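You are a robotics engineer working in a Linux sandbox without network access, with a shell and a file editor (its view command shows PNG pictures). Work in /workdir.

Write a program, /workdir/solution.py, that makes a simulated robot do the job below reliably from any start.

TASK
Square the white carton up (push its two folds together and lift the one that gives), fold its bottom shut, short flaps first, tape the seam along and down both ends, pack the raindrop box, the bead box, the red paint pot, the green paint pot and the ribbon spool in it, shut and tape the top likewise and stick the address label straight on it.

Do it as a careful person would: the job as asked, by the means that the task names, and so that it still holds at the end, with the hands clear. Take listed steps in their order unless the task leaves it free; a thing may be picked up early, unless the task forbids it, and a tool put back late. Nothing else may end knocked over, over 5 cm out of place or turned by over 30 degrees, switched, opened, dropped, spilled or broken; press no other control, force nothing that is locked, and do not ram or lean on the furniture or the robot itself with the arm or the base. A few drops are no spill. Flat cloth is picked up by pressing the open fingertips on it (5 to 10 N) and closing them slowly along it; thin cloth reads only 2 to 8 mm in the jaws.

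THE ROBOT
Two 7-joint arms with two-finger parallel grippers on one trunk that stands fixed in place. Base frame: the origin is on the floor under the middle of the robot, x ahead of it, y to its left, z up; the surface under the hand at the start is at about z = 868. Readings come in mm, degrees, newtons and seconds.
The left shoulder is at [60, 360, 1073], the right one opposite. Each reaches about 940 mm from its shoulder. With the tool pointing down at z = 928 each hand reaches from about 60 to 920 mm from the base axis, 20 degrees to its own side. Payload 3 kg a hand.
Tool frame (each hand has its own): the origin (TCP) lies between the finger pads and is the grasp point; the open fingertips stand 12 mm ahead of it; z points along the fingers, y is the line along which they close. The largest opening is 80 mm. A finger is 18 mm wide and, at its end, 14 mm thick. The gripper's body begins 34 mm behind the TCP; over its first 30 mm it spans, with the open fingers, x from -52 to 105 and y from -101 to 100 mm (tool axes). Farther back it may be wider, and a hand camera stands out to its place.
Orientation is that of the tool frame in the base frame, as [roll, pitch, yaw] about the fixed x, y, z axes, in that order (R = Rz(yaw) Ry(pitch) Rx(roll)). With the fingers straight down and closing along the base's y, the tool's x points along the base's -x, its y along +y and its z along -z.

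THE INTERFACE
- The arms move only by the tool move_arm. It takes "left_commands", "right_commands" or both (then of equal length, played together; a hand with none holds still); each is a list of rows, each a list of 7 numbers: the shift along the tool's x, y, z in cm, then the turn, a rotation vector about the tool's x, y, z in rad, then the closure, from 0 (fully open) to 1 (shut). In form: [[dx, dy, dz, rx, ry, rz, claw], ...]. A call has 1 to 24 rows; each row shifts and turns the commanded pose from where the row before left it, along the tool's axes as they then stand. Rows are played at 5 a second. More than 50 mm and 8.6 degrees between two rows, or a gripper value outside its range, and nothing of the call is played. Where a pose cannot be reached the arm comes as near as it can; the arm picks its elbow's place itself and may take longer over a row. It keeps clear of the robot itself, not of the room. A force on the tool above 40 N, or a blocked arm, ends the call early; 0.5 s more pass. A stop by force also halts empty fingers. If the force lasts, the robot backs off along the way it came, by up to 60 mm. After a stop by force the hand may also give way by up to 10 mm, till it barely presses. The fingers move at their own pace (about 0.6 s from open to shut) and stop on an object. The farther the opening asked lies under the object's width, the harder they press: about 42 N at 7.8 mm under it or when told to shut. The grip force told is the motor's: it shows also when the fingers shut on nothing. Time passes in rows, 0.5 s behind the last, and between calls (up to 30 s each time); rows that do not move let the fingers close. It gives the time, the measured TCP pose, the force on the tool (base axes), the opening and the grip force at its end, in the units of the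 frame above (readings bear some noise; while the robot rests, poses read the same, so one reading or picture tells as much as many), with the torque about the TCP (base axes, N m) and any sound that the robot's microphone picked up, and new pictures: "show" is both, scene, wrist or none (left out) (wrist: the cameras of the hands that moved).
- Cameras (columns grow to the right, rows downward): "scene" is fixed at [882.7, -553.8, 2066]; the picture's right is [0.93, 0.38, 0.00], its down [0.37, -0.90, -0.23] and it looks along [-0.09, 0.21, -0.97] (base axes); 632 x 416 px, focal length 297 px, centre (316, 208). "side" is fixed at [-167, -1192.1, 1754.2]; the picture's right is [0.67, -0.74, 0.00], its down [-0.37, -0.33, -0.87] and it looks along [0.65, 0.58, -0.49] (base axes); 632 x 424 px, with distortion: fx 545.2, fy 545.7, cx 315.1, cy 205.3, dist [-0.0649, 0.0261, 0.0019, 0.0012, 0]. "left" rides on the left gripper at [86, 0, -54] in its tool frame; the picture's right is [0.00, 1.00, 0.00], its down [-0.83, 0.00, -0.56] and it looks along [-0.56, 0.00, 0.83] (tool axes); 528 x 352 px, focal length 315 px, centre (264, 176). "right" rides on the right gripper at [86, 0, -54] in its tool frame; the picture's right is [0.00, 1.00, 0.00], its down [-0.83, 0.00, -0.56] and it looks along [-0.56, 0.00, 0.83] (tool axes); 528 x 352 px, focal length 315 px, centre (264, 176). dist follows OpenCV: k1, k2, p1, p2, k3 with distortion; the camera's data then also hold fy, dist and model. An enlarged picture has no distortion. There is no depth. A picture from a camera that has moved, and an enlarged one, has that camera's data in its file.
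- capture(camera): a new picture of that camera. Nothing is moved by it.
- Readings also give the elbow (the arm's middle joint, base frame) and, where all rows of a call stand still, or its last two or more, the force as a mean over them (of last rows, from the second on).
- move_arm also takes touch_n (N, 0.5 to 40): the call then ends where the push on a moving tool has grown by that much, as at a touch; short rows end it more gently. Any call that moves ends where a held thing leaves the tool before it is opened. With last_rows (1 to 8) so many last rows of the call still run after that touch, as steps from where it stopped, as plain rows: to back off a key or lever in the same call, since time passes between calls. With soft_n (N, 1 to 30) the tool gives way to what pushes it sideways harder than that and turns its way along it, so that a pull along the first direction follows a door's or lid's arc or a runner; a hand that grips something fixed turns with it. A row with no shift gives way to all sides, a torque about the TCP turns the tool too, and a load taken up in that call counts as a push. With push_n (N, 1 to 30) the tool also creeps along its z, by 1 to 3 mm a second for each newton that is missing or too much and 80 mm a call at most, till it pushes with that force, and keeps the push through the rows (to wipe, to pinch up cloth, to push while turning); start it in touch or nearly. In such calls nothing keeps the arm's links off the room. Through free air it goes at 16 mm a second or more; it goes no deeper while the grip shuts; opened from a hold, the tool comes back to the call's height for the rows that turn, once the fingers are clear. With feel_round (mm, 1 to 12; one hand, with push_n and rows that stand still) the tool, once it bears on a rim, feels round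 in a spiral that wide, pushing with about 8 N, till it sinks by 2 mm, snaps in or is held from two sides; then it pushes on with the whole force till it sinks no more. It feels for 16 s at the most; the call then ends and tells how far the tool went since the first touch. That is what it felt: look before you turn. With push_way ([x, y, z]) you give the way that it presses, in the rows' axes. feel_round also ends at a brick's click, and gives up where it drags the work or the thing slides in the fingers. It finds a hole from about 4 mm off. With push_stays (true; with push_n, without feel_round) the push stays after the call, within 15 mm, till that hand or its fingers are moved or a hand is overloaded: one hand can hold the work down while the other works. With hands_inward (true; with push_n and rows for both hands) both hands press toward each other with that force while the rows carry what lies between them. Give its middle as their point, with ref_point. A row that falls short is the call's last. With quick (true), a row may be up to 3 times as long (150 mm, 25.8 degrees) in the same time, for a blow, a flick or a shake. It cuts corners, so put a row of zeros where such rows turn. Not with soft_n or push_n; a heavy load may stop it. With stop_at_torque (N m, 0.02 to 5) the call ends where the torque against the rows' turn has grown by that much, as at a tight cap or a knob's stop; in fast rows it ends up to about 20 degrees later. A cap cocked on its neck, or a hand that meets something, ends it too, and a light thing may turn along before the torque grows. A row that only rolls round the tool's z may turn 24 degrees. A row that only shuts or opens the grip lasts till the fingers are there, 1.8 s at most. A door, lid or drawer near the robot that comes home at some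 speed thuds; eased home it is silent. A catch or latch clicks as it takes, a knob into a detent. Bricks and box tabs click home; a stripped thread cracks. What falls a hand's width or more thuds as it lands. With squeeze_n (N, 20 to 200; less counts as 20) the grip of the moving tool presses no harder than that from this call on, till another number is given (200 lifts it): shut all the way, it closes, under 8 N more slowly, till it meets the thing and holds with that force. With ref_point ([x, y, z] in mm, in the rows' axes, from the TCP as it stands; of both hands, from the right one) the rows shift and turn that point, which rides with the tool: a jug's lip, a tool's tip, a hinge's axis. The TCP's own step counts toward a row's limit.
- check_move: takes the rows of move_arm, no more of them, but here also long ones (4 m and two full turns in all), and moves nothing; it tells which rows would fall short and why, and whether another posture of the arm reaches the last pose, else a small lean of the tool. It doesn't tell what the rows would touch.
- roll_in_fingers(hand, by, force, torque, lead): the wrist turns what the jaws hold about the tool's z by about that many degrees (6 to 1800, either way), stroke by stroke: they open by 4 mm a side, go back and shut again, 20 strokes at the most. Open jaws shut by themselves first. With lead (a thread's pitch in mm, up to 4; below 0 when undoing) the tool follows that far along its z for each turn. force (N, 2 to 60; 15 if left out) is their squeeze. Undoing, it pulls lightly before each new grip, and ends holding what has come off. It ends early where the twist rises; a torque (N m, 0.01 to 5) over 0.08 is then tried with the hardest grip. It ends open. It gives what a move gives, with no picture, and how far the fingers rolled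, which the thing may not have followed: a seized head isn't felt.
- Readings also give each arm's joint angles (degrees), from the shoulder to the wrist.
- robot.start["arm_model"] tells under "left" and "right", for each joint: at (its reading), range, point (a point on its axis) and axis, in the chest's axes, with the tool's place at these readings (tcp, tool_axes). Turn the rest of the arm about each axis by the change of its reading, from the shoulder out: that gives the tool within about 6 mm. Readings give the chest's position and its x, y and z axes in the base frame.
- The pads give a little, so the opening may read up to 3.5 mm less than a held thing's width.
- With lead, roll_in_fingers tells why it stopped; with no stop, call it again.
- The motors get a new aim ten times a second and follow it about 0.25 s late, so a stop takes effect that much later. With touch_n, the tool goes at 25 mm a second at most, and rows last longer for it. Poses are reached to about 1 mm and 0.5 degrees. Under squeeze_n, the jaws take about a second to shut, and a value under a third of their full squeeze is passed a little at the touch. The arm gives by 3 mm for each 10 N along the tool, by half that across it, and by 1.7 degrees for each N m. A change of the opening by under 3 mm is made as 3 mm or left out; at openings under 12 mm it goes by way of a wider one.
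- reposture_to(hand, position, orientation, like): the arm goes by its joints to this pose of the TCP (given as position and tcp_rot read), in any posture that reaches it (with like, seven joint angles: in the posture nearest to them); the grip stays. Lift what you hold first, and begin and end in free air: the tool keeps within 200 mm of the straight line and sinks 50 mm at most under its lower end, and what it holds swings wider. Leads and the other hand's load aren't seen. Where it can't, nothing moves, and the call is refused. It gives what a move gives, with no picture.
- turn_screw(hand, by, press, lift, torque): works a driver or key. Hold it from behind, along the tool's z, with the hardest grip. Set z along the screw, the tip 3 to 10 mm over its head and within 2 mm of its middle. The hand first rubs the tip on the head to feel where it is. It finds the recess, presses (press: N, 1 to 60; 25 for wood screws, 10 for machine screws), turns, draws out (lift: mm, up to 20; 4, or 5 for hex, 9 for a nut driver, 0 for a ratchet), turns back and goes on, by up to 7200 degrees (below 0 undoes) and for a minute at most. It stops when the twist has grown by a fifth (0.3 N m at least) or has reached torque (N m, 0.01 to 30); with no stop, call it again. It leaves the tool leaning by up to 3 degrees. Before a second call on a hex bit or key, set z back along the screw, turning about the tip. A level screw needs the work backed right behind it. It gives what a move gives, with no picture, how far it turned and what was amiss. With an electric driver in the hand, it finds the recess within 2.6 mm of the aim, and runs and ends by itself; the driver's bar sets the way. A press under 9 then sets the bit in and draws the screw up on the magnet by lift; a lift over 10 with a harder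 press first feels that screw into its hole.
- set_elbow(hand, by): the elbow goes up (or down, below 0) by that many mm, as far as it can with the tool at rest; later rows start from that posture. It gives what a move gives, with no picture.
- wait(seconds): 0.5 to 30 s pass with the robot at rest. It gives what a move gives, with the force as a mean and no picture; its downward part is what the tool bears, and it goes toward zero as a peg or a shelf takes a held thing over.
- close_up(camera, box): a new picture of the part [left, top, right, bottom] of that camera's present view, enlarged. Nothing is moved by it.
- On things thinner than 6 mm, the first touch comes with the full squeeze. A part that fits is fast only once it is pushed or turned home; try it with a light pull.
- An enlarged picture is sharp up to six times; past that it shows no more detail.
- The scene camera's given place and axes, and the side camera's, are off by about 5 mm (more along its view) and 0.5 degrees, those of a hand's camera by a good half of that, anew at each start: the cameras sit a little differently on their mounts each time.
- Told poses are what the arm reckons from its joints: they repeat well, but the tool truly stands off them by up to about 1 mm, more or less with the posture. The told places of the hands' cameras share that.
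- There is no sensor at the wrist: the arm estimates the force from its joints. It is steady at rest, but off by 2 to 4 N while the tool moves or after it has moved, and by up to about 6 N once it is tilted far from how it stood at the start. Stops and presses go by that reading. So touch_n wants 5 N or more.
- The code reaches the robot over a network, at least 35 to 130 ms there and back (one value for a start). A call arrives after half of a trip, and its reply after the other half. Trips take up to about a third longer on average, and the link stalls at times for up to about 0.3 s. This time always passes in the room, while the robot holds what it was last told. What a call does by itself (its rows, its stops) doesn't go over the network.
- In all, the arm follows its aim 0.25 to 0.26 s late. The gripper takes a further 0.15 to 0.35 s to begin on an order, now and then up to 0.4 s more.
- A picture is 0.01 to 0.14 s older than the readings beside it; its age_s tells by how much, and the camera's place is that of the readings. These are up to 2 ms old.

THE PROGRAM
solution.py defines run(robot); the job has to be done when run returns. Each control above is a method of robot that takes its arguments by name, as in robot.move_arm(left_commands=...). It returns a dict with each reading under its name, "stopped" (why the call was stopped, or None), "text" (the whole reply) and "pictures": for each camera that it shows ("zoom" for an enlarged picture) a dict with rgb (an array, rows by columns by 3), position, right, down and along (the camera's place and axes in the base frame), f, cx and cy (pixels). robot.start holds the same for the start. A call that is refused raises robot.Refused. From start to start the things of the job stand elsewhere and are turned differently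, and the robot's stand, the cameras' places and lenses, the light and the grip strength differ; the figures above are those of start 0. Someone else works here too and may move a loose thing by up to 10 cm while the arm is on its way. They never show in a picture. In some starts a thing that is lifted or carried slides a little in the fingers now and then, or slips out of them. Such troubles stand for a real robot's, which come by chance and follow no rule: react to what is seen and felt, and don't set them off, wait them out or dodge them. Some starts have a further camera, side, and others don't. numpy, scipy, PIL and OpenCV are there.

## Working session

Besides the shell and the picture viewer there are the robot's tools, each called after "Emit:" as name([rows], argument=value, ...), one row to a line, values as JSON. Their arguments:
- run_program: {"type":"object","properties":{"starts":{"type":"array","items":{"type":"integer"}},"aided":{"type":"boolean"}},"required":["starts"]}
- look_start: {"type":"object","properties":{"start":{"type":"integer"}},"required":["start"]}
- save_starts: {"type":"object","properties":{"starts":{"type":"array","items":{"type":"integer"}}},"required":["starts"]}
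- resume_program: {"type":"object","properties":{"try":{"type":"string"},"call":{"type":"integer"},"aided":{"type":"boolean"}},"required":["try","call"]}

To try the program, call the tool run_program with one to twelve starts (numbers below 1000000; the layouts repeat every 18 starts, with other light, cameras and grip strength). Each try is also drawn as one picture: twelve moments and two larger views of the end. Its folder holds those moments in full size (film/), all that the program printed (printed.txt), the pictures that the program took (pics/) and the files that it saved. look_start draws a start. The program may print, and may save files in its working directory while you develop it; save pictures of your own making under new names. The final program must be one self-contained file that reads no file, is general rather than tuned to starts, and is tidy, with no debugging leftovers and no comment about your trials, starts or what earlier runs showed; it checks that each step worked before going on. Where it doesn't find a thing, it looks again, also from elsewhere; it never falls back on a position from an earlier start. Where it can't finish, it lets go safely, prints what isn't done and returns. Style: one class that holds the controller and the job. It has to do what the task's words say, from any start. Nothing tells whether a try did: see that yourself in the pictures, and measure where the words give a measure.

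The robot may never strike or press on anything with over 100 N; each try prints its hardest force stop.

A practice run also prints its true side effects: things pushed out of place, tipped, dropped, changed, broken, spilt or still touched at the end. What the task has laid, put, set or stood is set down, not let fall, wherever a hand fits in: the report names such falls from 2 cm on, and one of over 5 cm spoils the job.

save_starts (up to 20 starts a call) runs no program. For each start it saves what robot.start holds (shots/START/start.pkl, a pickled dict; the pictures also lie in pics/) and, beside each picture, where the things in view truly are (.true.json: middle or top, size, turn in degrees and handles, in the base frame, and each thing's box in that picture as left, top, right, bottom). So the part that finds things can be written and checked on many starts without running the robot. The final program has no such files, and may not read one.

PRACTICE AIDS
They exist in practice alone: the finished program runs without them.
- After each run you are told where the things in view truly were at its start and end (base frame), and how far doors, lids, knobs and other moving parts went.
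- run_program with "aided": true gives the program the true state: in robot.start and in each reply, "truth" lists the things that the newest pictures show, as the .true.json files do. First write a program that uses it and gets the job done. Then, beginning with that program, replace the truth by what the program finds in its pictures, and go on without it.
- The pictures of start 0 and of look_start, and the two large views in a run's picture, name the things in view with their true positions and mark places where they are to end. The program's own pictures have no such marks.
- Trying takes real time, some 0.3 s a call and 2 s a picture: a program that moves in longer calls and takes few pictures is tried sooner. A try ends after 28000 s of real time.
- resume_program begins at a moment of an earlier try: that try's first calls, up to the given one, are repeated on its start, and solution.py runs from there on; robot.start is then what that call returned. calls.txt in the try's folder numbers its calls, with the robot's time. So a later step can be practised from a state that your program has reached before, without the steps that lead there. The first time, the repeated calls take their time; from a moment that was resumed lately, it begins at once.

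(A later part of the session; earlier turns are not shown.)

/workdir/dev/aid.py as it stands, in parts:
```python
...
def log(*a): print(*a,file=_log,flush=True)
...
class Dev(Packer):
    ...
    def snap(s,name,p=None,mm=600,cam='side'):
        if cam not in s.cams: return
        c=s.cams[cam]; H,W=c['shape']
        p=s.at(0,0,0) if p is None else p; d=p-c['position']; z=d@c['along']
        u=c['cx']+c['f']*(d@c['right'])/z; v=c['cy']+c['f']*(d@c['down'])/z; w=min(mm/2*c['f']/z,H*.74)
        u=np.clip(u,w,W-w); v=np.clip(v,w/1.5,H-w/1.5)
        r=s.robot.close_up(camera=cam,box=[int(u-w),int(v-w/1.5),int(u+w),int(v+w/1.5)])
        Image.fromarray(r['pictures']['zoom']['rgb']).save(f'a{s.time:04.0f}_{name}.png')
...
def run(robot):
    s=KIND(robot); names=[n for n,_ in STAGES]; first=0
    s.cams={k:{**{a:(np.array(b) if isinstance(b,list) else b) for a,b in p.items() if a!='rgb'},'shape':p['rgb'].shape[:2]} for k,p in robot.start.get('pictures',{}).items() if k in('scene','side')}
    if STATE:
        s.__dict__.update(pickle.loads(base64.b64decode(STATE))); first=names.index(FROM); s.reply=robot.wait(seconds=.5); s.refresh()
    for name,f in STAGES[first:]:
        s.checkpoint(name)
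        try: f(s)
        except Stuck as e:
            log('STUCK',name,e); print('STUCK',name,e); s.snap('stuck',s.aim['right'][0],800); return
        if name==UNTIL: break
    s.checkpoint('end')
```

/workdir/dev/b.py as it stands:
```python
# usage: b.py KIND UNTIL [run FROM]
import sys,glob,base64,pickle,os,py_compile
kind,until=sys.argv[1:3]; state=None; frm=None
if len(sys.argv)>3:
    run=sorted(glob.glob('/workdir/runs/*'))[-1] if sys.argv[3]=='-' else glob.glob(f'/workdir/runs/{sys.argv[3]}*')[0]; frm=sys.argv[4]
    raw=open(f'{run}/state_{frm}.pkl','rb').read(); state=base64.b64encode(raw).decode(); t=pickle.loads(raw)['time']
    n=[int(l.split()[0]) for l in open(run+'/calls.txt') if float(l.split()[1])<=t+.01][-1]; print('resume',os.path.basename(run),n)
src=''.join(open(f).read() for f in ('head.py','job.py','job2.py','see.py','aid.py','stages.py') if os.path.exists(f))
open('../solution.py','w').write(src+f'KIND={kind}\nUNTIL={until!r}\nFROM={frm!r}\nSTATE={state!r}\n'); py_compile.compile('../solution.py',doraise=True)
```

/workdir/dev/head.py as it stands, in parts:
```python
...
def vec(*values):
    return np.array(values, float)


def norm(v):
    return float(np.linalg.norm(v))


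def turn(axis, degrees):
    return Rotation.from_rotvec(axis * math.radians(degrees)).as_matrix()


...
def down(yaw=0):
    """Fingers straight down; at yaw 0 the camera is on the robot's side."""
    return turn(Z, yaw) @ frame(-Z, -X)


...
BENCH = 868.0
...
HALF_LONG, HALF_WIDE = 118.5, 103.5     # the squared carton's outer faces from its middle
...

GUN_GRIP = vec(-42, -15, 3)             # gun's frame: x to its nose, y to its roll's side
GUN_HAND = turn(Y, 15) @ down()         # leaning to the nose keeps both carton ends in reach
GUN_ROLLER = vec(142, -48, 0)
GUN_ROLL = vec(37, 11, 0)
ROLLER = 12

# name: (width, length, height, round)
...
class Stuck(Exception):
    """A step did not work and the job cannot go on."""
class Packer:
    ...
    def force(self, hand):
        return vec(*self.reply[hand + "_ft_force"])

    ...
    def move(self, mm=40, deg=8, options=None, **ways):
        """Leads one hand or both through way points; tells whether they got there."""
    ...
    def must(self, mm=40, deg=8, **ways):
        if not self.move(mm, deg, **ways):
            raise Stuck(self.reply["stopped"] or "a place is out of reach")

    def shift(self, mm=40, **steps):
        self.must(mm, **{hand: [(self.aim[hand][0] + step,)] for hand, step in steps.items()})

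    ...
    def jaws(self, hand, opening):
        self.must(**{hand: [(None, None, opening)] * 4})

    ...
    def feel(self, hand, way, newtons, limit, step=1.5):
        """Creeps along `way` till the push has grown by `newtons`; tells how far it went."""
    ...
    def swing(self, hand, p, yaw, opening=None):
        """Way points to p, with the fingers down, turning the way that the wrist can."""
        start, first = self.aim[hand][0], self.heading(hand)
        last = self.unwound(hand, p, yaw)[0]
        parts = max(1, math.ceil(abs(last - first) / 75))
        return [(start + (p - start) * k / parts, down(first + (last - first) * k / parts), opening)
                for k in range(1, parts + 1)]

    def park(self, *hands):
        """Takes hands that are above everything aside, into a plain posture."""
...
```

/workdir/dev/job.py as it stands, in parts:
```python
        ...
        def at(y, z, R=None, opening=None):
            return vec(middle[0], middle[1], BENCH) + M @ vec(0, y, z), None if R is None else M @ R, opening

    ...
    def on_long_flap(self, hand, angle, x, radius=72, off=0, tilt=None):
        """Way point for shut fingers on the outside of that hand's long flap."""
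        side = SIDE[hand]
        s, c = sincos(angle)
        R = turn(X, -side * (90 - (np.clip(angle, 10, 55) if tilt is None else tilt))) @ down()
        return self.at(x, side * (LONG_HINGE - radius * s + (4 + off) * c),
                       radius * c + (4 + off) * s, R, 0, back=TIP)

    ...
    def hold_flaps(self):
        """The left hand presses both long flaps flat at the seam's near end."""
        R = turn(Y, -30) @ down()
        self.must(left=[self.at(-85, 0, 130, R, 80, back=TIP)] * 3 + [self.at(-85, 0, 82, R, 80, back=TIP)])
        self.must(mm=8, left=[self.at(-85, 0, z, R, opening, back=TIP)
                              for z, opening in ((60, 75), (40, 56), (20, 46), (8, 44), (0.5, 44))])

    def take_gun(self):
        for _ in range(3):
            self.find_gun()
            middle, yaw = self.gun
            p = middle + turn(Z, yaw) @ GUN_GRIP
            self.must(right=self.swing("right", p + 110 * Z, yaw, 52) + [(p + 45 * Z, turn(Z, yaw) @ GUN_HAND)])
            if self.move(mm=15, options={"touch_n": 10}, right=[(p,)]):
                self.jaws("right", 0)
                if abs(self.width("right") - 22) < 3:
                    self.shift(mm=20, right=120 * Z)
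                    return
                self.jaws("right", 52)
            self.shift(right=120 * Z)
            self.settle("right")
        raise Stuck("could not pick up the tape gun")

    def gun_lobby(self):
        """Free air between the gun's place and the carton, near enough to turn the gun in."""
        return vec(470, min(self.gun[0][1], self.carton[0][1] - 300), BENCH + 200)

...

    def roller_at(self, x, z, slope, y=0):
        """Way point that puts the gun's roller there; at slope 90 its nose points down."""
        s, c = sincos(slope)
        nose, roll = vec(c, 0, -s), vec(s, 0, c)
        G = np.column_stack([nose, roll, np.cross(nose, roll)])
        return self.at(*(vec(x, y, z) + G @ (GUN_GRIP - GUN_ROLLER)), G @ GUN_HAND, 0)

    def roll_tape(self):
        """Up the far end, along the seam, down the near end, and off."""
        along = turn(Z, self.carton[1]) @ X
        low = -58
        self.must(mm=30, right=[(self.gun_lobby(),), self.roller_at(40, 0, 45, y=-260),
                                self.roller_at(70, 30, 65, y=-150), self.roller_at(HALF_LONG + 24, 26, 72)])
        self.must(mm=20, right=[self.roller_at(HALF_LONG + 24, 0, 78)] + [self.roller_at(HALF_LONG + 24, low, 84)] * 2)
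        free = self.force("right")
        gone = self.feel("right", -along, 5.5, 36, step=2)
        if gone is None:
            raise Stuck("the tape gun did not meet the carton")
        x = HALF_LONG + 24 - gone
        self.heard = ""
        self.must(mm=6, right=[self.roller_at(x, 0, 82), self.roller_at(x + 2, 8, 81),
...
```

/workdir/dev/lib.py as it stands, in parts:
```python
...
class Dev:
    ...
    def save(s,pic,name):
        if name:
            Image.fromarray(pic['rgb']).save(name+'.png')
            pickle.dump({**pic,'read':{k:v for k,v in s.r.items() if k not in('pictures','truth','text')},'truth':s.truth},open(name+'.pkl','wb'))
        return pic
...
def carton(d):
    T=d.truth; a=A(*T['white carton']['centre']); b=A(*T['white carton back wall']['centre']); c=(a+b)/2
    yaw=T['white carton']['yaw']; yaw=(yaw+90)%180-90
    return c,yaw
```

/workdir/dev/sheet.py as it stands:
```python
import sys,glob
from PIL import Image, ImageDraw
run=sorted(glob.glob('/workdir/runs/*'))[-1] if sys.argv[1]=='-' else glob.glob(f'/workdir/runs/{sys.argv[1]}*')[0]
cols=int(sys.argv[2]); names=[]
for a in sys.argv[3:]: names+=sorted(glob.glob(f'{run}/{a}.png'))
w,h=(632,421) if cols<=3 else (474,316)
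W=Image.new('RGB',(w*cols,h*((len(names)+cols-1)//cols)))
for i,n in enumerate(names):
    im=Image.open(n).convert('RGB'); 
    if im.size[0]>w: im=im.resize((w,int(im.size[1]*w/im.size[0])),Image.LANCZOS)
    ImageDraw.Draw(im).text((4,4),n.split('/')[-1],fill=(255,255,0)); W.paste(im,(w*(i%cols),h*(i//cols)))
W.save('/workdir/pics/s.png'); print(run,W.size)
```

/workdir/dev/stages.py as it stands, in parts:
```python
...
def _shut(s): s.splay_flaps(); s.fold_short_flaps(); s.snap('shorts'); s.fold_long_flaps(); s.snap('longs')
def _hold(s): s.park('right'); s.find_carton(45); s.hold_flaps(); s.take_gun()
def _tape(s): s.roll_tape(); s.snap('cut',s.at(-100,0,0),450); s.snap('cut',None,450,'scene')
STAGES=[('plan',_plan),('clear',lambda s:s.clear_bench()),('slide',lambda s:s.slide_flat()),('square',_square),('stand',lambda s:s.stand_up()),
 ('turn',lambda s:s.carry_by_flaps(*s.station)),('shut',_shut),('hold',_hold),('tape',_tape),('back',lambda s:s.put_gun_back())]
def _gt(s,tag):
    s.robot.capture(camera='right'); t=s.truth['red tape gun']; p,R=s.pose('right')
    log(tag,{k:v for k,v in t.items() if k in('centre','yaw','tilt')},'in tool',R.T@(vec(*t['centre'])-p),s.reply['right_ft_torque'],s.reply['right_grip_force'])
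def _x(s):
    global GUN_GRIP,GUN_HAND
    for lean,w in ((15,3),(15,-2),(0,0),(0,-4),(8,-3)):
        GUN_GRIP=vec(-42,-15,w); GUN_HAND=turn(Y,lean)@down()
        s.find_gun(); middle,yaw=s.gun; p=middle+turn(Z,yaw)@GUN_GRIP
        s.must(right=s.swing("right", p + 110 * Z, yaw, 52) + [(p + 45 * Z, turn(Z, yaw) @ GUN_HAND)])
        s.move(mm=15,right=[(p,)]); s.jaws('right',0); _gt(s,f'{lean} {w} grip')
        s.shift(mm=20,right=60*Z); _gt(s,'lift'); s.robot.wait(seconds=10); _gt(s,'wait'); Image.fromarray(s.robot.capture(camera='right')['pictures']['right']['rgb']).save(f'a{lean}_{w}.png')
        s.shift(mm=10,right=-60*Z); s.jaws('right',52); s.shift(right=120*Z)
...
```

View /workdir/pics/s.png

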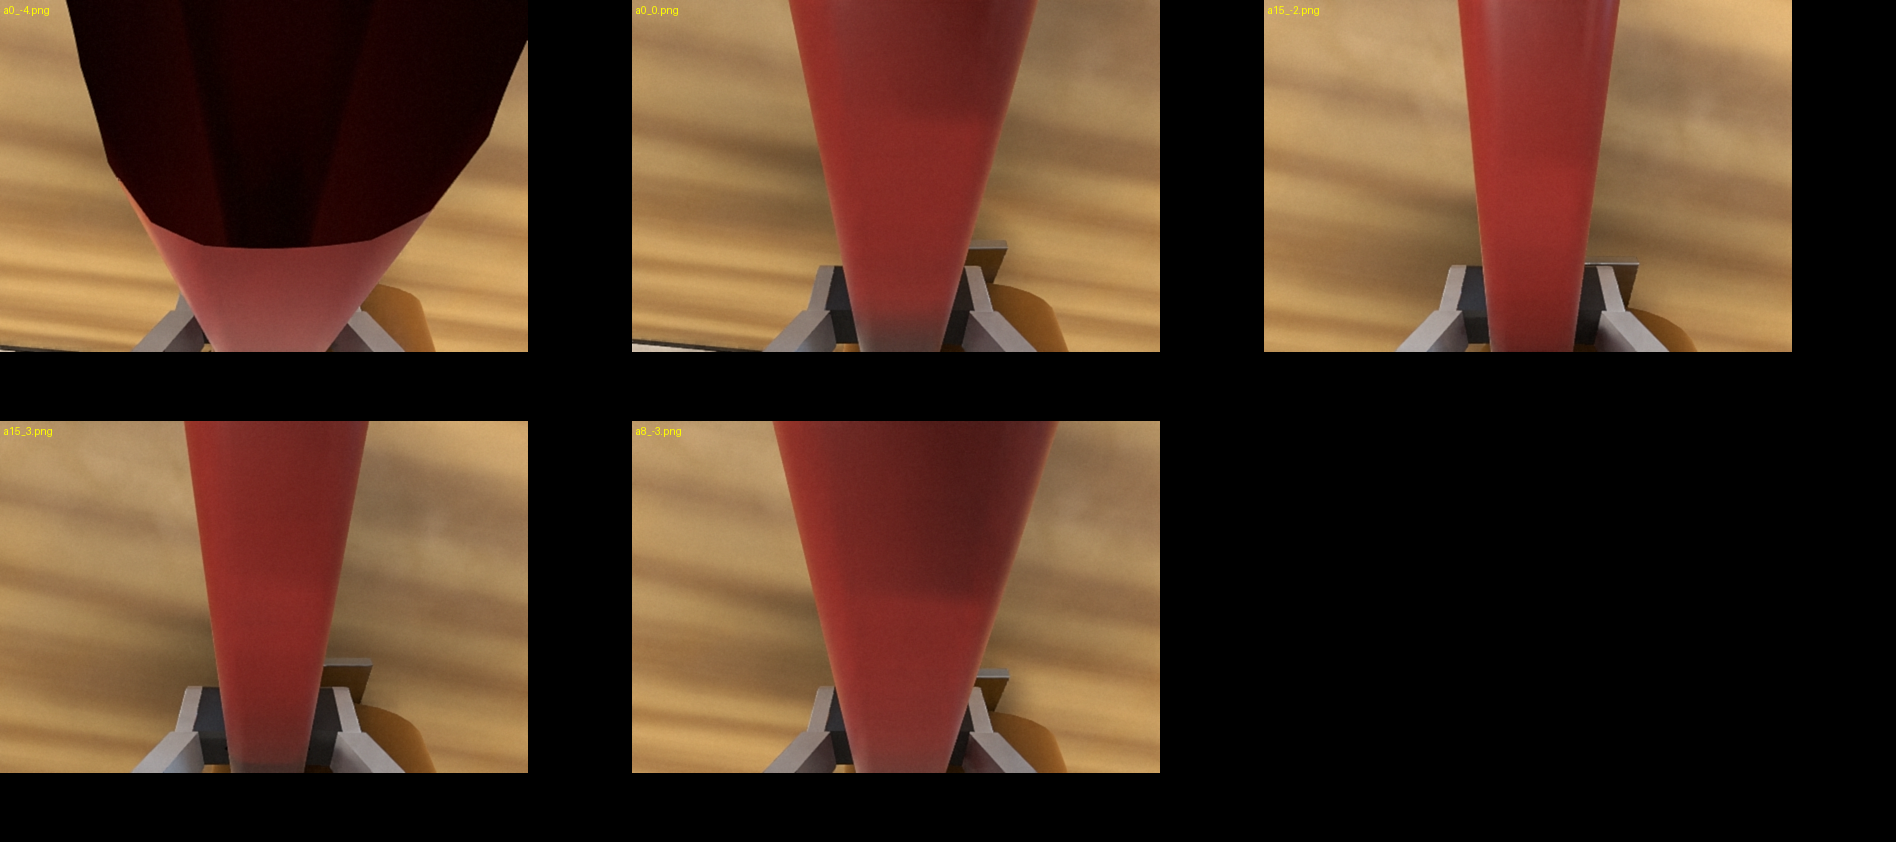

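```bash
cd /workdir/dev
python3 - <<'E'
s=open('stages.py').read()
i=s.index('def _x(s)'); s=s[:i]
s=s.replace("s.hold_flaps(); s.take_gun()","s.hold_flaps(); s.take_gun(); _gt(s,'taken')")
s=s.replace("log(tag,{k:v for k,v in t.items() if k in('centre','yaw','tilt')},'in tool',R.T@(vec(*t['centre'])-p)","Image.fromarray(s.robot.capture(camera='right')['pictures']['right']['rgb']).save(f'g_{tag}.png'); log(tag,{k:v for k,v in t.items() if k in('centre','yaw','tilt')},'in gun',GUN_HAND@R.T@(vec(*t['centre'])-p)+GUN_GRIP")
open('stages.py','w').write(s)
s=open('head.py').read()
s=s.replace("GUN_GRIP = vec(-42, -15, 3) ","GUN_GRIP = vec(-42, -17, 1) ")
s=s.replace("GUN_ROLL = vec(37, 11, 0)\n","GUN_ROLL = vec(37, 11, 0)\nGUN_TOE = vec(147, -54, -29)\n")
open('head.py','w').write(s)
s=open('job.py').read()
s=s.replace("""                    self.shift(mm=20, right=120 * Z)
                    return
""","""                    self.must(mm=25, deg=5, right=self.gun_tipping() + [self.roller_at(-20, -20, 45, y=-270)])
                    return
""")
a=s.index("    def gun_lobby(self):"); b=s.index("    def roller_at(")
s=s[:a]+'''    def gun_tipping(self):
        """Way from lying to nearly upright with the nose on the bench; level, it would sag in the jaws."""
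        middle, yaw = self.gun
        start, end = middle + turn(Z, yaw) @ GUN_GRIP, vec(self.edge + 20, self.station[0][1] - 300, 0)
        way = []
        for k in np.linspace(0, 1, 9):
            G = turn(Z, yaw) @ turn(Y, 45 * k) @ turn(X, 60 * k)
            p = start + (end - start) * k
            p[2] = BENCH + (G @ (GUN_GRIP - GUN_TOE))[2]
            way.append((p, G @ GUN_HAND))
        return way

    def put_gun_back(self):
        self.must(mm=25, deg=5, right=[self.roller_at(-120, -20, 45, y=-270)] + self.gun_tipping()[::-1])
        self.jaws("right", 52)
        self.shift(right=120 * Z)

'''+s[b:]
s=s.replace("right=[(self.gun_lobby(),), self.roller_at(40, 0, 45, y=-260),\n                                self.roller_at(70","right=[self.roller_at(70")
open('job.py','w').write(s)
E
python3 b.py Aided tape 039 hold
```

```text
resume 039_start13 182
```

Emit:
resume_program(try="039_start13", call=182, aided=true)

```text
start 13: the program ran to its end; ended at 389 s after 77 calls; force stops 0; side effects: order carton front bottom is still touched; order gun is still touched; picture: runs/044_start13/film.png
truly, at the start (base frame, mm): white carton middle [660.0, -80.0, 870.0], turned -90.0 degrees; raindrop box middle [681.0, 88.0, 884.0], turned 57.0 degrees; white carton inside top [620.0, -80.0, 971.0], turned -90.0 degrees; bead box middle [653.0, 230.0, 885.0], turned -104.0 degrees; red paint pot middle [560.0, 86.0, 890.0], turned 61.0 degrees; green paint pot middle [641.0, 294.0, 890.0], turned 172.0 degrees; ribbon spool middle [526.0, 324.0, 881.0], turned 68.0 degrees; address label middle [808.0, 150.0, 943.0], turned -90.0 degrees; white carton back wall middle [660.0, -280.0, 881.0], turned to 178.0 degrees (shut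 90.0, open 0.0); white carton back bottom flap middle [564.0, -280.0, 881.0], turned to 0.0 degrees (shut 90.0, open 0.0); white carton left wall middle [660.0, -65.0, 877.0], turned to 2.0 degrees (shut 90.0, open 0.0); white carton right wall middle [660.0, -295.0, 873.0], turned to 2.0 degrees (shut 90.0, open 0.0); white carton left bottom flap middle [568.0, -65.0, 877.0], turned to 0.0 degrees (shut 90.0, open 0.0); white carton front bottom flap middle [564.0, -80.0, 870.0], turned to 0.0 degrees (shut 90.0, open 0.0); white carton back top flap middle [756.0, -280.0, 881.0], turned to 0.0 degrees (shut 90.0, open 0.0); white carton left top flap middle [752.0, -65.0, 877.0], turned to 0.0 degrees (shut 90.0, open 0.0)
truly, at the end (base frame, mm): white carton middle [605.0, 15.0, 1014.0], turned -169.0 degrees; raindrop box middle [545.0, 203.0, 884.0], turned 0.0 degrees; white carton inside top [624.0, -85.0, 1054.0], turned -169.0 degrees; bead box middle [653.0, 230.0, 885.0], turned -104.0 degrees; red paint pot middle [754.0, 285.0, 890.0], turned -31.0 degrees; green paint pot middle [641.0, 294.0, 890.0], turned 172.0 degrees; ribbon spool middle [526.0, 324.0, 881.0], turned 68.0 degrees; address label middle [808.0, 150.0, 943.0], turned -90.0 degrees; white carton front bottom flap middle [615.0, -35.0, 1060.0], turned to 90.2 degrees (shut 90.0, open 0.0); red tape gun middle [454.0, -124.0, 1145.0], turned 8.0 degrees; white carton left bottom flap middle [689.0, -73.0, 1056.0], turned to 90.0 degrees (shut 90.0, open 0.0); white carton right bottom flap middle [559.0, -98.0, 1056.0], turned to 90.0 degrees (shut 90.0, open 0.0); white carton back bottom flap middle [633.0, -136.0, 1060.0], turned to 90.1 degrees (shut 90.0, open 0.0); white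 carton left wall middle [739.0, -63.0, 1014.0], turned to 89.7 degrees (shut 90.0, open 0.0); white carton right wall middle [509.0, -108.0, 1014.0], turned to 89.7 degrees (shut 90.0, open 0.0); white carton back wall middle [643.0, -186.0, 1014.0], turned to 90.3 degrees (shut 90.0, open 0.0)
truly, parts that move: white carton back wall turns from 90 (shut) to 0 (open) degrees: 178 at the start, 90.3 to 178 on the way, 90.3 at the end; white carton back bottom flap turns from 90 (shut) to 0 (open) degrees: 0 at the start, 0 to 90.2 on the way, 90.1 at the end; white carton left wall turns from 90 (shut) to 0 (open) degrees: 2 at the start, 2 to 89.7 on the way, 89.7 at the end; white carton right wall turns from 90 (shut) to 0 (open) degrees: 2 at the start, 2 to 89.7 on the way, 89.7 at the end; white carton left bottom flap turns from 90 (shut) to 0 (open) degrees: 0 at the start, 0 to 90 on the way, 90 at the end; white carton front bottom flap turns from 90 (shut) to 0 (open) degrees: 0 at the start, 0 to 90.2 on the way, 90.2 at the end; white carton back top flap turns from 90 (shut) to 0 (open) degrees: 0 at the start, 0 to 1.3 on the way, 1.1 at the end; white carton left top flap turns from 90 (shut) to 0 (open) degrees: 0 at the start, 0 to 0 on the way, 0 at the end
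```

```bash
cd /workdir/dev; ./G - hold | cut -c1-160; python3 sheet.py - 3 'a*'
```

```text
== hold t=290.5
296 _hold.park R[400 -400 1230] F[-1 0 0] w0 q[-7 -38 0 131 0 87 -7] | C[605 12 1014] y-168 t90 bb44 lw89 lb89 fb53 rb88
carton (array([626., -88., 868.]), np.float64(12.0))
300 _hold.hold_flaps L[537 -107 1153] F[0 0 0] w80 
303 _hold.hold_flaps L[538 -108 1077] F[1 1 10] w45 | C[605 14 1014] y-169 t90 bb90 lw89 lb90 fb90 rb90
305 take_gun.find_gun R[748 -514 1149] F[1 0 0] w0 
308 _hold.take_gun R[630 -540 942] F[0 0 0] w52 
310 _hold.take_gun R[630 -540 897] F[-2 1 1] w52 
312 take_gun.jaws R[629 -540 898] F[-1 1 2] w22 
317 _hold.take_gun R[557 -379 1192] F[2 2 -5] w22 
taken {'centre': [598.0, -369.0, 1173.0], 'yaw': 12.0, 'tilt': 90} in gun [1. 0.6 0.1] [-0.03, 0.27, -0.1] 22.8
== tape t=317.4
321 _tape.roll_tape R[737 -63 1268] F[0 2 -5] w22 
323 _tape.roll_tape R[775 -55 1186] F[0 2 -5] w22 
334 roll_tape.feel R[752 -60 1186] F[6 4 -5] w22 | C[604 14 1015] y-169 t90 bb90 lw89 lb90 fb90 rb90
338 _tape.roll_tape R[729 -65 1262] F[0 3 -4] w22 heard=rip | C[605 14 1014] y-169 t90 bb90 lw89 lb90 fb90 rb90
338 roll_tape.feel R[729 -65 1262] F[1 3 -1] w22 heard=snap, rip 
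340 roll_tape.feel R[728 -64 1262] F[1 2 6] w22 
341 roll_tape.along_top R[705 -69 1262] F[2 3 7] w22 heard=rip 
343 roll_tape.along_top R[676 -75 1262] F[2 4 6] w22 heard=rip 
344 roll_tape.along_top R[642 -82 1262] F[1 2 4] w22 heard=rip 
346 roll_tape.along_top R[603 -91 1262] F[1 2 2] w22 heard=rip 
347 _tape.roll_tape L[538 -106 1086] F[0 1 -1] w46 
350 _tape.roll_tape L[611 -9 1080] F[-2 1 0] w0 heard=rip | C[605 14 1014] y-169 t90 bb90 lw90 lb90 fb90 rb90
357 roll_tape.feel L[610 -9 1078] F[-1 0 18] w0 
359 roll_tape.along_top R[546 -104 1257] F[1 2 1] w23 heard=rip 
361 roll_tape.along_top R[489 -116 1244] F[0 2 2] w23 heard=rip 
363 roll_tape.along_top R[442 -127 1228] F[2 1 -1] w23 heard=rip 
365 roll_tape.along_top R[407 -134 1215] F[0 2 1] w23 heard=rip 
366 roll_tape.along_top R[388 -138 1210] F[2 3 1] w23 heard=rip 
370 _tape.roll_tape R[355 -147 1174] F[0 1 -5] w22 
372 roll_tape.feel R[358 -146 1174] F[-5 0 -4] w22 heard=rip 
374 roll_tape.feel R[361 -145 1175] F[-5 0 -5] w22 heard=rip 
375 roll_tape.feel R[364 -144 1175] F[-7 -1 -4] w23 
378 _tape.roll_tape R[363 -144 1127] F[-4 1 -2] w23 heard=rip 
379 roll_tape.cut_tape R[380 -140 1144] F[0 1 -5] w23 
381 roll_tape.cut_tape R[395 -137 1156] F[-2 2 -4] w23 
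383 roll_tape.cut_tape R[409 -134 1167] F[-8 -1 -1] w23 
385 roll_tape.cut_tape R[425 -130 1178] F[-12 0 5] w24 | C[605 15 1014] y-169 t90 bb90 lw90 lb90 fb90 rb90
386 roll_tape.cut_tape R[443 -125 1186] F[-14 -2 11] w25 
388 roll_tape.cut_tape R[420 -132 1181] F[1 2 -6] w22 
== end t=388.1
/workdir/runs/044_start13 (1896, 1263)
```

View /workdir/pics/s.png

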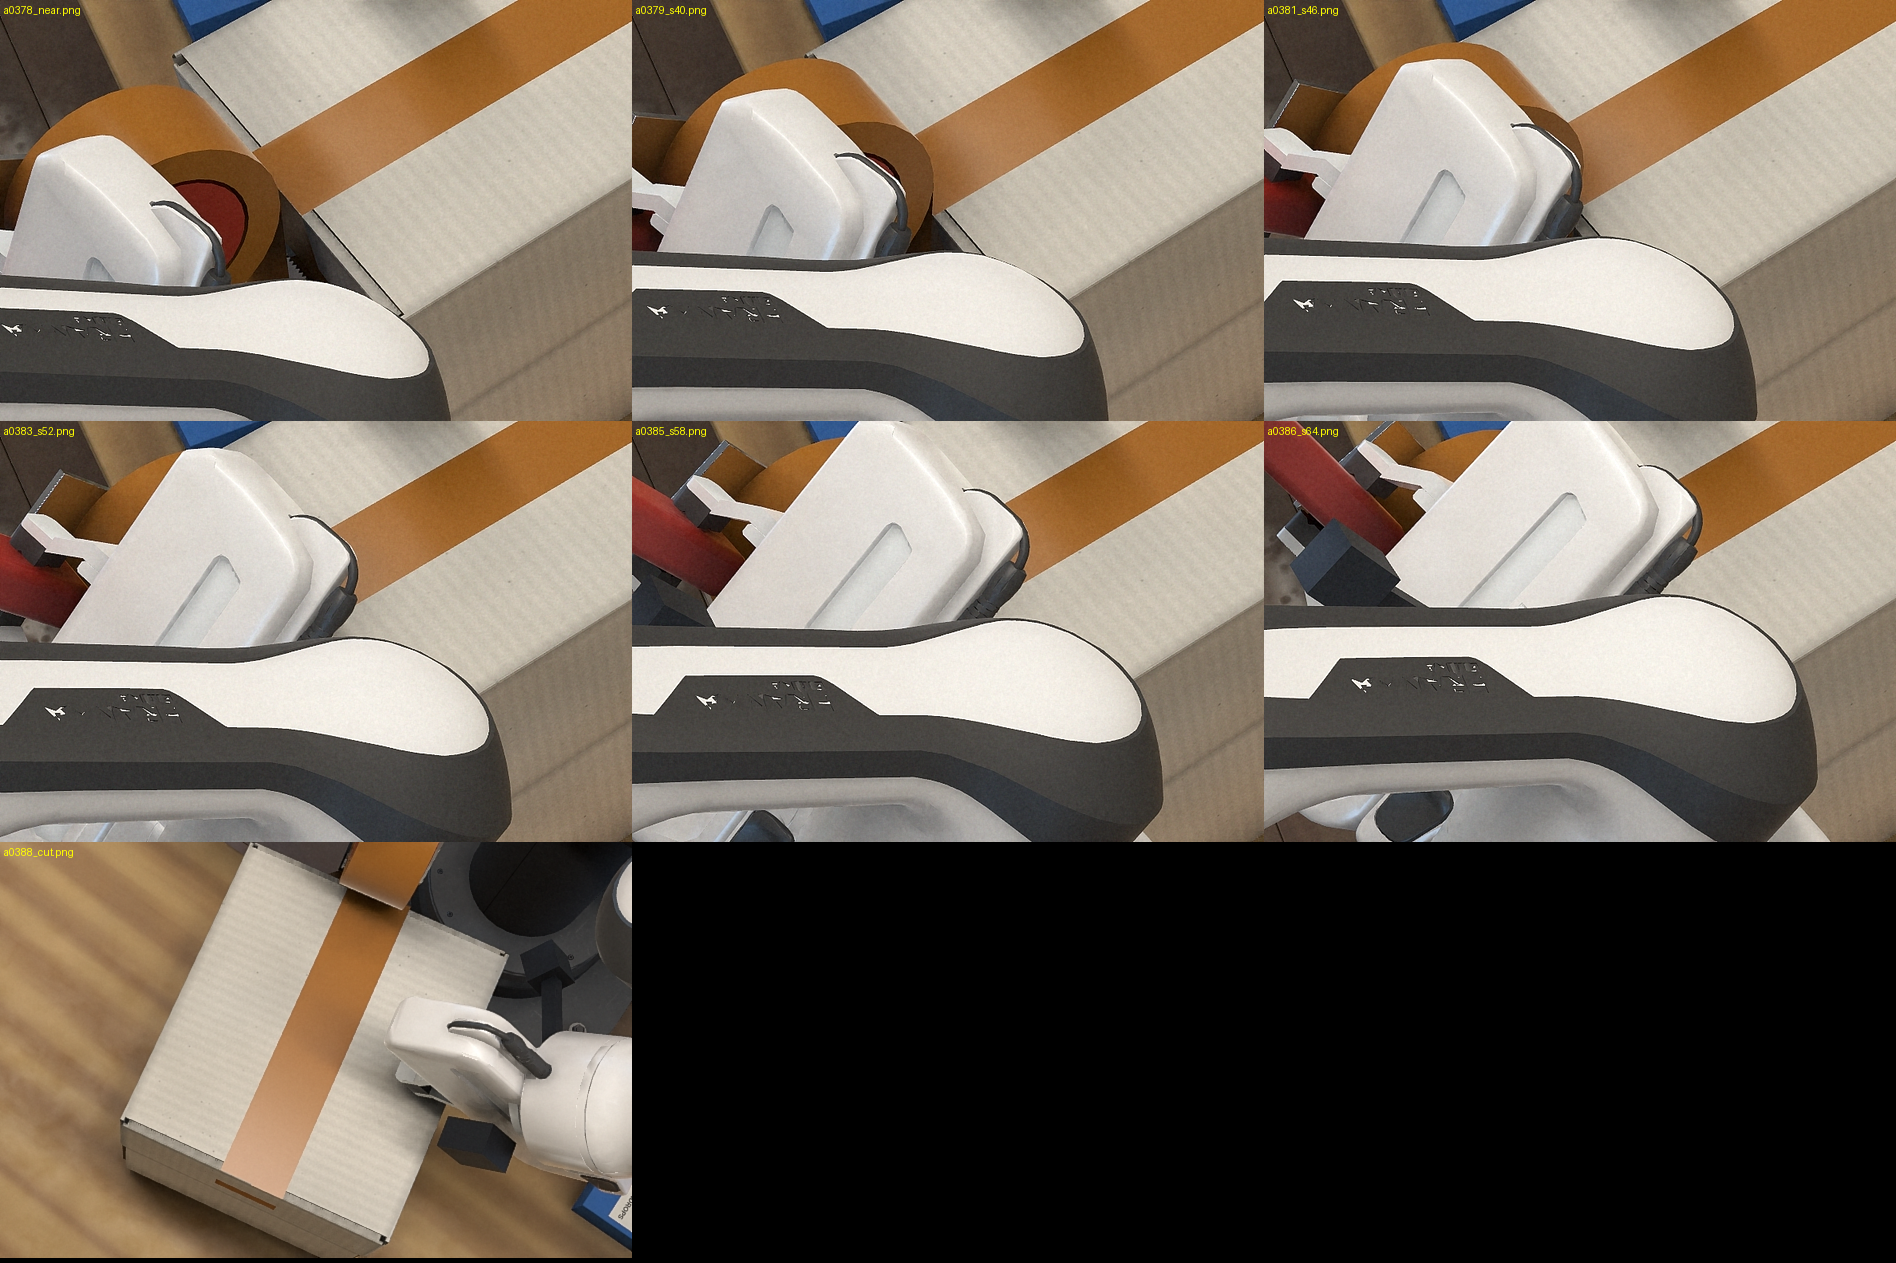

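```bash
cd /workdir/dev; cat >> stages.py <<'E'
def _inspect(s):
    s.must(left=[(s.aim['left'][0]+80*Z,)]); s.park('left'); s.park('right')
    for tag,p,R in (('near',(-270,0,40),turn(Y,-25)@down()),('far',(150,0,60),turn(Y,0)@down(180))):
        hand='right' if tag=='near' else 'left'
        pp,RR,_=s.at(*p,R)
        if tag=='far':
            s.move(left=s.swing('left',s.at(100,60,120),s.carton[1]-150))
        else: s.move(right=[(pp+100*Z,RR),(pp,)])
        Image.fromarray(s.robot.capture(camera=hand)['pictures'][hand]['rgb']).save(f'b_{tag}.png'); s.park(hand)
    s.snap('end',None,450,'scene'); s.snap('endside',None,450)
STAGES.append(('inspect',_inspect))
E
python3 b.py Aided inspect 044 end 2>&1 | tail -1; sed -i 's/first=names.index(FROM)/first=names.index(FROM if FROM!="end" else s.next)/; s/        if name==UNTIL: break/        s.next=(names+[None])[names.index(name)+1]\n        if name==UNTIL: break/' aid.py; python3 - <<'E'
import pickle
p='/workdir/runs/044_start13/state_end.pkl'; st=pickle.load(open(p,'rb')); st['next']='back'; pickle.dump(st,open(p,'wb'))
E
python3 b.py Aided inspect 044 end
```

```text
resume 044_start13 257
resume 044_start13 257
```

Emit:
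resume_program(try="044_start13", call=257, aided=true)

```text
start 13: the program ran to its end; ended at 431 s after 25 calls; force stops 0; side effects: none; picture: runs/045_start13/film.png
truly, at the start (base frame, mm): white carton middle [660.0, -80.0, 870.0], turned -90.0 degrees; raindrop box middle [681.0, 88.0, 884.0], turned 57.0 degrees; white carton inside top [620.0, -80.0, 971.0], turned -90.0 degrees; bead box middle [653.0, 230.0, 885.0], turned -104.0 degrees; red paint pot middle [560.0, 86.0, 890.0], turned 61.0 degrees; green paint pot middle [641.0, 294.0, 890.0], turned 172.0 degrees; ribbon spool middle [526.0, 324.0, 881.0], turned 68.0 degrees; address label middle [808.0, 150.0, 943.0], turned -90.0 degrees; white carton back wall middle [660.0, -280.0, 881.0], turned to 178.0 degrees (shut 90.0, open 0.0); white carton back bottom flap middle [564.0, -280.0, 881.0], turned to 0.0 degrees (shut 90.0, open 0.0); white carton left wall middle [660.0, -65.0, 877.0], turned to 2.0 degrees (shut 90.0, open 0.0); white carton right wall middle [660.0, -295.0, 873.0], turned to 2.0 degrees (shut 90.0, open 0.0); white carton left bottom flap middle [568.0, -65.0, 877.0], turned to 0.0 degrees (shut 90.0, open 0.0); white carton front bottom flap middle [564.0, -80.0, 870.0], turned to 0.0 degrees (shut 90.0, open 0.0); white carton back top flap middle [756.0, -280.0, 881.0], turned to 0.0 degrees (shut 90.0, open 0.0); white carton left top flap middle [752.0, -65.0, 877.0], turned to 0.0 degrees (shut 90.0, open 0.0)
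truly, at the end (base frame, mm): white carton middle [605.0, 15.0, 1014.0], turned -169.0 degrees; raindrop box middle [545.0, 203.0, 884.0], turned 0.0 degrees; white carton inside top [624.0, -85.0, 1054.0], turned -169.0 degrees; bead box middle [653.0, 230.0, 885.0], turned -104.0 degrees; red paint pot middle [754.0, 285.0, 890.0], turned -31.0 degrees; green paint pot middle [641.0, 294.0, 890.0], turned 172.0 degrees; ribbon spool middle [526.0, 324.0, 881.0], turned 68.0 degrees; address label middle [808.0, 150.0, 943.0], turned -90.0 degrees; white carton right wall middle [509.0, -107.0, 1014.0], turned to 89.7 degrees (shut 90.0, open 0.0); white carton right bottom flap middle [559.0, -97.0, 1056.0], turned to 90.0 degrees (shut 90.0, open 0.0); white carton back wall middle [643.0, -185.0, 1014.0], turned to 90.3 degrees (shut 90.0, open 0.0); white carton back bottom flap middle [633.0, -135.0, 1060.0], turned to 89.9 degrees (shut 90.0, open 0.0); white carton right top flap middle [509.0, -107.0, 922.0], turned to -0.0 degrees (shut 90.0, open 0.0); white carton back top flap middle [643.0, -185.0, 918.0], turned to 0.2 degrees (shut 90.0, open 0.0)
truly, parts that move: white carton back wall turns from 90 (shut) to 0 (open) degrees: 178 at the start, 90.3 to 178 on the way, 90.3 at the end; white carton back bottom flap turns from 90 (shut) to 0 (open) degrees: 0 at the start, 0 to 90.2 on the way, 89.9 at the end; white carton left wall turns from 90 (shut) to 0 (open) degrees: 2 at the start, 2 to 89.7 on the way, 89.7 at the end; white carton right wall turns from 90 (shut) to 0 (open) degrees: 2 at the start, 2 to 89.7 on the way, 89.7 at the end; white carton left bottom flap turns from 90 (shut) to 0 (open) degrees: 0 at the start, 0 to 90 on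 the way, 90 at the end; white carton front bottom flap turns from 90 (shut) to 0 (open) degrees: 0 at the start, 0 to 90.2 on the way, 90.2 at the end; white carton back top flap turns from 90 (shut) to 0 (open) degrees: 0 at the start, 0 to 1.3 on the way, 0.2 at the end; white carton left top flap turns from 90 (shut) to 0 (open) degrees: 0 at the start, 0 to 0 on the way, 0 at the end
```

```bash
cd /workdir/dev; ./G - | cut -c1-160; python3 sheet.py - 2 'b_*' 'a*'
```

```text
== back t=388.1
395 put_gun_back R[554 -446 999] F[-1 3 -4] w22 heard=snap | C[605 15 1014] y-169 t90 bb90 lw90 lb90 fb90 rb90
398 put_gun_back R[629 -540 899] F[-2 0 -2] w22 
400 put_gun_back.jaws R[628 -540 898] F[-2 0 -1] w52 
402 put_gun_back R[629 -540 1018] F[-1 0 0] w52 
== inspect t=401.6
403 _inspect L[610 -10 1147] F[-1 1 -2] w0 
413 _inspect.park R[400 -400 1230] F[-2 1 -2] w52 q[-6 -38 0 131 0 87 -6] 
416 _inspect R[362 -143 1100] F[-1 -2 0] w52 
420 _inspect.park R[400 -399 1230] F[-1 0 0] w52 q[-7 -38 0 131 0 87 -7] 
425 _inspect L[703 2 1179] F[0 0 0] w0 SHORT (row 18: the arm is stretched; short by 14.0 mm and 4.0 degrees) 
430 _inspect.park L[400 399 1230] F[0 0 0] w0 q[-6 -38 0 131 0 87 -6] 
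== end t=430.5
/workdir/runs/045_start13 (1264, 842)
```

View /workdir/pics/s.png

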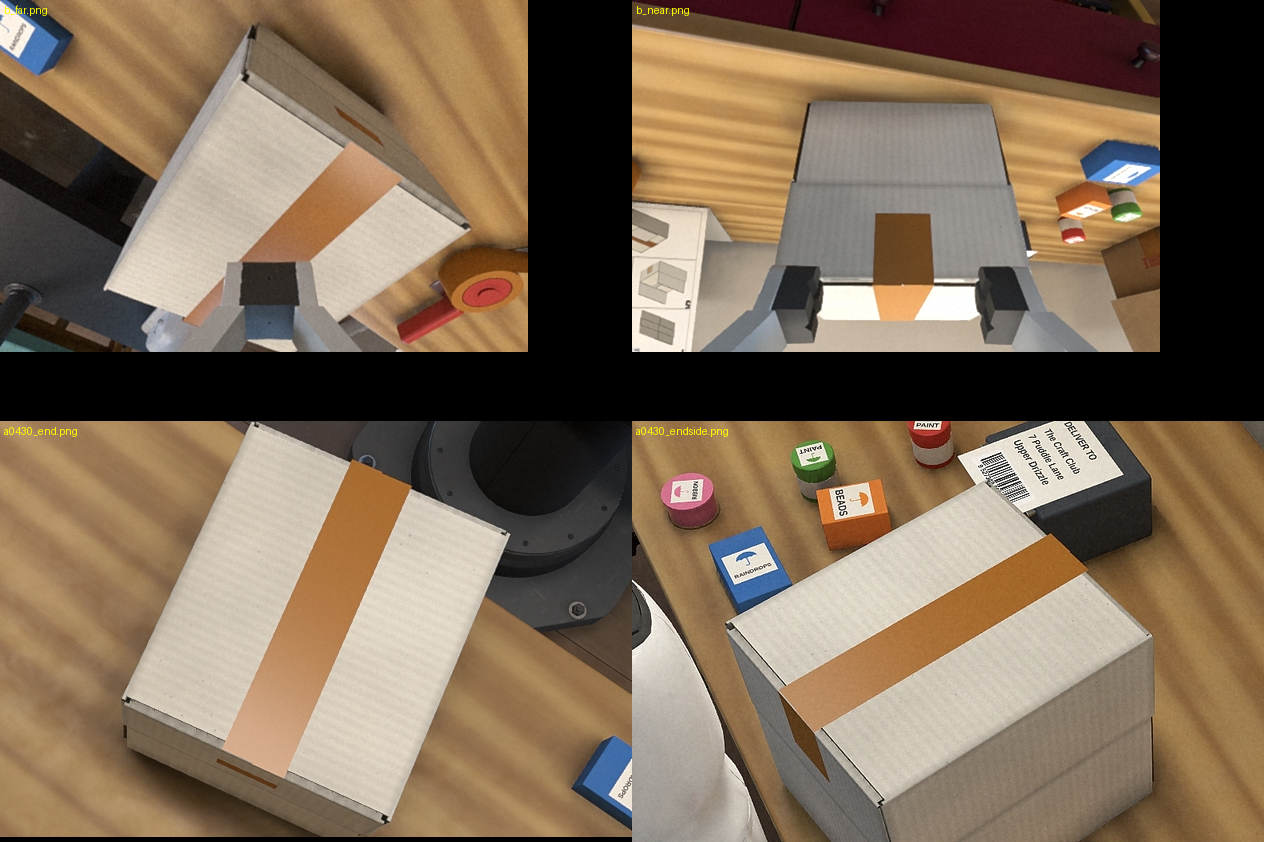

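```bash
cd /workdir/dev
python3 - <<'E'
s=open('job.py').read()
a=s.index("    def roll_tape(self):")
s=s[:a]+'''    def roll(self, stops, way, depth, free):
        """Rolls through stops (place along the face, slope), keeping the roller pressed along `way`.

        `depth` is the roller's coordinate across the face; the corrected one is returned."""
        def pose(place, slope, depth):
            return self.roller_at(*((place, depth) if way[2] else (depth, place)), slope)

        def give(slope):
            """How far the roller yields to a newton; the gun twists a little in the jaws."""
            lever = np.cross(self.roller_at(0, 0, slope)[0] - self.at(0, 0, 0), pushing)
            return 0.25 + 2 * (norm(lever) / 186) ** 2

        pushing, last = turn(Z, self.carton[1]) @ way, stops[0][1]
        for place, slope in stops:
            depth += way.sum() * ROLLING * (give(slope) - give(last))
            self.must(mm=7, deg=3, right=[pose(place, slope, depth)])
            missing = ROLLING - (free - self.force("right")) @ pushing
            depth += way.sum() * float(np.clip(missing, -5, 5)) * give(slope) * 0.8
            last = slope
        return depth

    def meet(self, way, limit, step):
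        gone = self.feel("right", turn(Z, self.carton[1]) @ way, ROLLING - 1, limit, step)
        if gone is None:
            raise Stuck("the tape gun did not meet the carton")
        return gone

    def roll_tape(self, holding):
        """Up the far end, along the seam, down the near end, and off; tells whether in one piece."""
        x = HALF_LONG + 22
        self.must(mm=30, right=[self.roller_at(70, 30, 65, y=-150), self.roller_at(x, 26, 72)])
        self.must(mm=20, right=[self.roller_at(x, 0, 78), self.roller_at(x, -TAPE_END, 84)])
        free = self.force("right")
        self.must(right=[self.roller_at(x - 4, -TAPE_END, 91)] * 2)
        x -= 4 + self.meet(-X, 40, 2.5)
        self.heard = ""
        x = self.roll([(z, 91) for z in (-TAPE_END, -40, -20, 0)], -X, x, free)
        self.must(mm=6, right=[self.roller_at(x + 6, 8, 88), self.roller_at(x + 3, 19, 85),
                               self.roller_at(HALF_LONG - 8, 21, 82)])
        z = 21 - self.meet(-Z, 16, 1)
        z = self.roll([(x, 80) for x in (HALF_LONG - 8, 85, 55, 20, -20)], -Z, z, free)
        if "rip" not in self.heard:
            return False
        if holding:
            self.shift(left=15 * Z)
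            self.must(left=[self.at(-90, 100, 50, turn(Y, -30) @ down(), 0),
                            self.on_long_flap("left", 90, 0, 30, off=20, tilt=45),
                            self.on_long_flap("left", 90, 0, 30, off=4, tilt=45)])
            self.feel("left", -Z, 18, 14)
        z = self.roll([(-20, 80), (-40, 68), (-60, 56), (-80, 46), (-100, 40), (-HALF_LONG + 4, 38)], -Z, z, free)
        x = -HALF_LONG - ROLLER - 4
        self.must(mm=5, deg=3, right=[self.roller_at(-HALF_LONG - 8, z + 3, 36), self.roller_at(x, 2, 34),
                                      self.roller_at(x, -8, 32)])
        x += self.meet(X, 26, 2)
        x = self.roll([(z, 32) for z in (-8, -25, -42, -TAPE_END)], X, x, free)
        whole = "snap" not in self.heard
        self.must(mm=6, deg=4, right=[self.roller_at(x - 8, -TAPE_END, 50)])
        for k in range(1,7):
            self.must(mm=12, right=[self.roller_at(x - 8-15*k, -TAPE_END, 50+4*k)])
        return whole
'''
s=s.replace("self.roller_at(-120, -20, 45, y=-270)] + self.gun_tipping()[::-1]","self.roller_at(-190, -20, 65, y=-140), self.roller_at(-90, -20, 45, y=-270)]\n                  + self.gun_tipping()[::-1]")
open('job.py','w').write(s)
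s=open('head.py').read()
s=s.replace("ROLLER = 12\n","ROLLER = 12             # its radius\nROLLING = 7.5           # the force on it\nTAPE_END = 58           # how far the tape runs down each end\n")
open('head.py','w').write(s)
s=open('stages.py').read()
s=s.replace("s.roll_tape(); s.snap('cut',s.at(-100,0,0),450); s.snap('cut',None,450,'scene')","log('whole',s.roll_tape(True))")
open('stages.py','w').write(s)
E
python3 b.py Aided inspect 044 tape
```

```text
resume 044_start13 197
```

Emit:
resume_program(try="044_start13", call=197, aided=true)

```text
start 13: the program ran to its end; ended at 339 s after 23 calls; force stops 0; side effects: order carton back bottom is still touched; order carton front bottom is still touched; order gun is still touched; picture: runs/046_start13/film.png
truly, at the start (base frame, mm): white carton middle [660.0, -80.0, 870.0], turned -90.0 degrees; raindrop box middle [681.0, 88.0, 884.0], turned 57.0 degrees; white carton inside top [620.0, -80.0, 971.0], turned -90.0 degrees; bead box middle [653.0, 230.0, 885.0], turned -104.0 degrees; red paint pot middle [560.0, 86.0, 890.0], turned 61.0 degrees; green paint pot middle [641.0, 294.0, 890.0], turned 172.0 degrees; ribbon spool middle [526.0, 324.0, 881.0], turned 68.0 degrees; address label middle [808.0, 150.0, 943.0], turned -90.0 degrees; white carton back wall middle [660.0, -280.0, 881.0], turned to 178.0 degrees (shut 90.0, open 0.0); white carton back bottom flap middle [564.0, -280.0, 881.0], turned to 0.0 degrees (shut 90.0, open 0.0); white carton left wall middle [660.0, -65.0, 877.0], turned to 2.0 degrees (shut 90.0, open 0.0); white carton right wall middle [660.0, -295.0, 873.0], turned to 2.0 degrees (shut 90.0, open 0.0); white carton left bottom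 flap middle [568.0, -65.0, 877.0], turned to 0.0 degrees (shut 90.0, open 0.0); white carton front bottom flap middle [564.0, -80.0, 870.0], turned to 0.0 degrees (shut 90.0, open 0.0); white carton back top flap middle [756.0, -280.0, 881.0], turned to 0.0 degrees (shut 90.0, open 0.0); white carton left top flap middle [752.0, -65.0, 877.0], turned to 0.0 degrees (shut 90.0, open 0.0)
truly, at the end (base frame, mm): white carton middle [604.0, 14.0, 1015.0], turned -169.0 degrees; raindrop box middle [545.0, 203.0, 884.0], turned 0.0 degrees; white carton inside top [623.0, -86.0, 1054.0], turned -169.0 degrees; bead box middle [653.0, 230.0, 885.0], turned -104.0 degrees; red paint pot middle [754.0, 285.0, 890.0], turned -31.0 degrees; green paint pot middle [641.0, 294.0, 890.0], turned 172.0 degrees; ribbon spool middle [526.0, 324.0, 881.0], turned 68.0 degrees; address label middle [808.0, 150.0, 943.0], turned -90.0 degrees; white carton right bottom flap middle [558.0, -99.0, 1056.0], turned to 90.0 degrees (shut 90.0, open 0.0); white carton right wall middle [508.0, -109.0, 1014.0], turned to 89.7 degrees (shut 90.0, open 0.0); red tape gun middle [777.0, -55.0, 1143.0], turned 11.0 degrees; white carton back bottom flap middle [632.0, -137.0, 1060.0], turned to 90.2 degrees (shut 90.0, open 0.0); white carton front bottom flap middle [613.0, -36.0, 1060.0], turned to 90.2 degrees (shut 90.0, open 0.0); white carton left bottom flap middle [687.0, -74.0, 1057.0], turned to 90.0 degrees (shut 90.0, open 0.0); white carton back wall middle [641.0, -187.0, 1015.0], turned to 90.3 degrees (shut 90.0, open 0.0); white carton right top flap middle [508.0, -108.0, 922.0], turned to -0.0 degrees (shut 90.0, open 0.0)
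truly, parts that move: white carton back wall turns from 90 (shut) to 0 (open) degrees: 178 at the start, 90.3 to 178 on the way, 90.3 at the end; white carton back bottom flap turns from 90 (shut) to 0 (open) degrees: 0 at the start, 0 to 90.2 on the way, 90.2 at the end; white carton left wall turns from 90 (shut) to 0 (open) degrees: 2 at the start, 2 to 88.8 on the way, 88.8 at the end; white carton right wall turns from 90 (shut) to 0 (open) degrees: 2 at the start, 2 to 89.7 on the way, 89.7 at the end; white carton left bottom flap turns from 90 (shut) to 0 (open) degrees: 0 at the start, 0 to 90 on the way, 90 at the end; white carton front bottom flap turns from 90 (shut) to 0 (open) degrees: 0 at the start, 0 to 90.2 on the way, 90.2 at the end; white carton back top flap turns from 90 (shut) to 0 (open) degrees: 0 at the start, 0 to 1.3 on the way, 1.1 at the end; white carton left top flap turns from 90 (shut) to 0 (open) degrees: 0 at the start, 0 to 0 on the way, 0 at the end
STUCK tape the tape gun did not meet the carton
```

```bash
cd /workdir/dev; ./G - tape inspect| cut -c1-110; python3 sheet.py - 2 'b_*'
```

```text
== tape t=317.4
322 _tape.roll_tape R[736 -64 1268] F[0 2 -4] w22 | C[605 14 1014] y-169 t90 bb90 lw89 lb90 fb90 rb90
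324 _tape.roll_tape R[773 -55 1185] F[0 2 -4] w22 
325 _tape.roll_tape R[791 -51 1183] F[-1 3 -6] w22 
339 meet.feel R[753 -61 1184] F[4 2 -7] w25 | C[604 14 1015] y-169 t90 bb90 lw89 lb90 fb90 rb90
STUCK tape the tape gun did not meet the cartonTraceback (most recent call last):
    fh = fp.fileno()
         ^^^^^^^^^
AttributeError: '_idat' object has no attribute 'fileno'

During handling of the above exception, another exception occurred:

Traceback (most recent call last):
  File "/workdir/dev/sheet.py", line 12, in <module>
    W.save('/workdir/pics/s.png'); print(run,W.size)
    ~~~~~~^^^^^^^^^^^^^^^^^^^^^^^
ValueError: cannot write empty image
```

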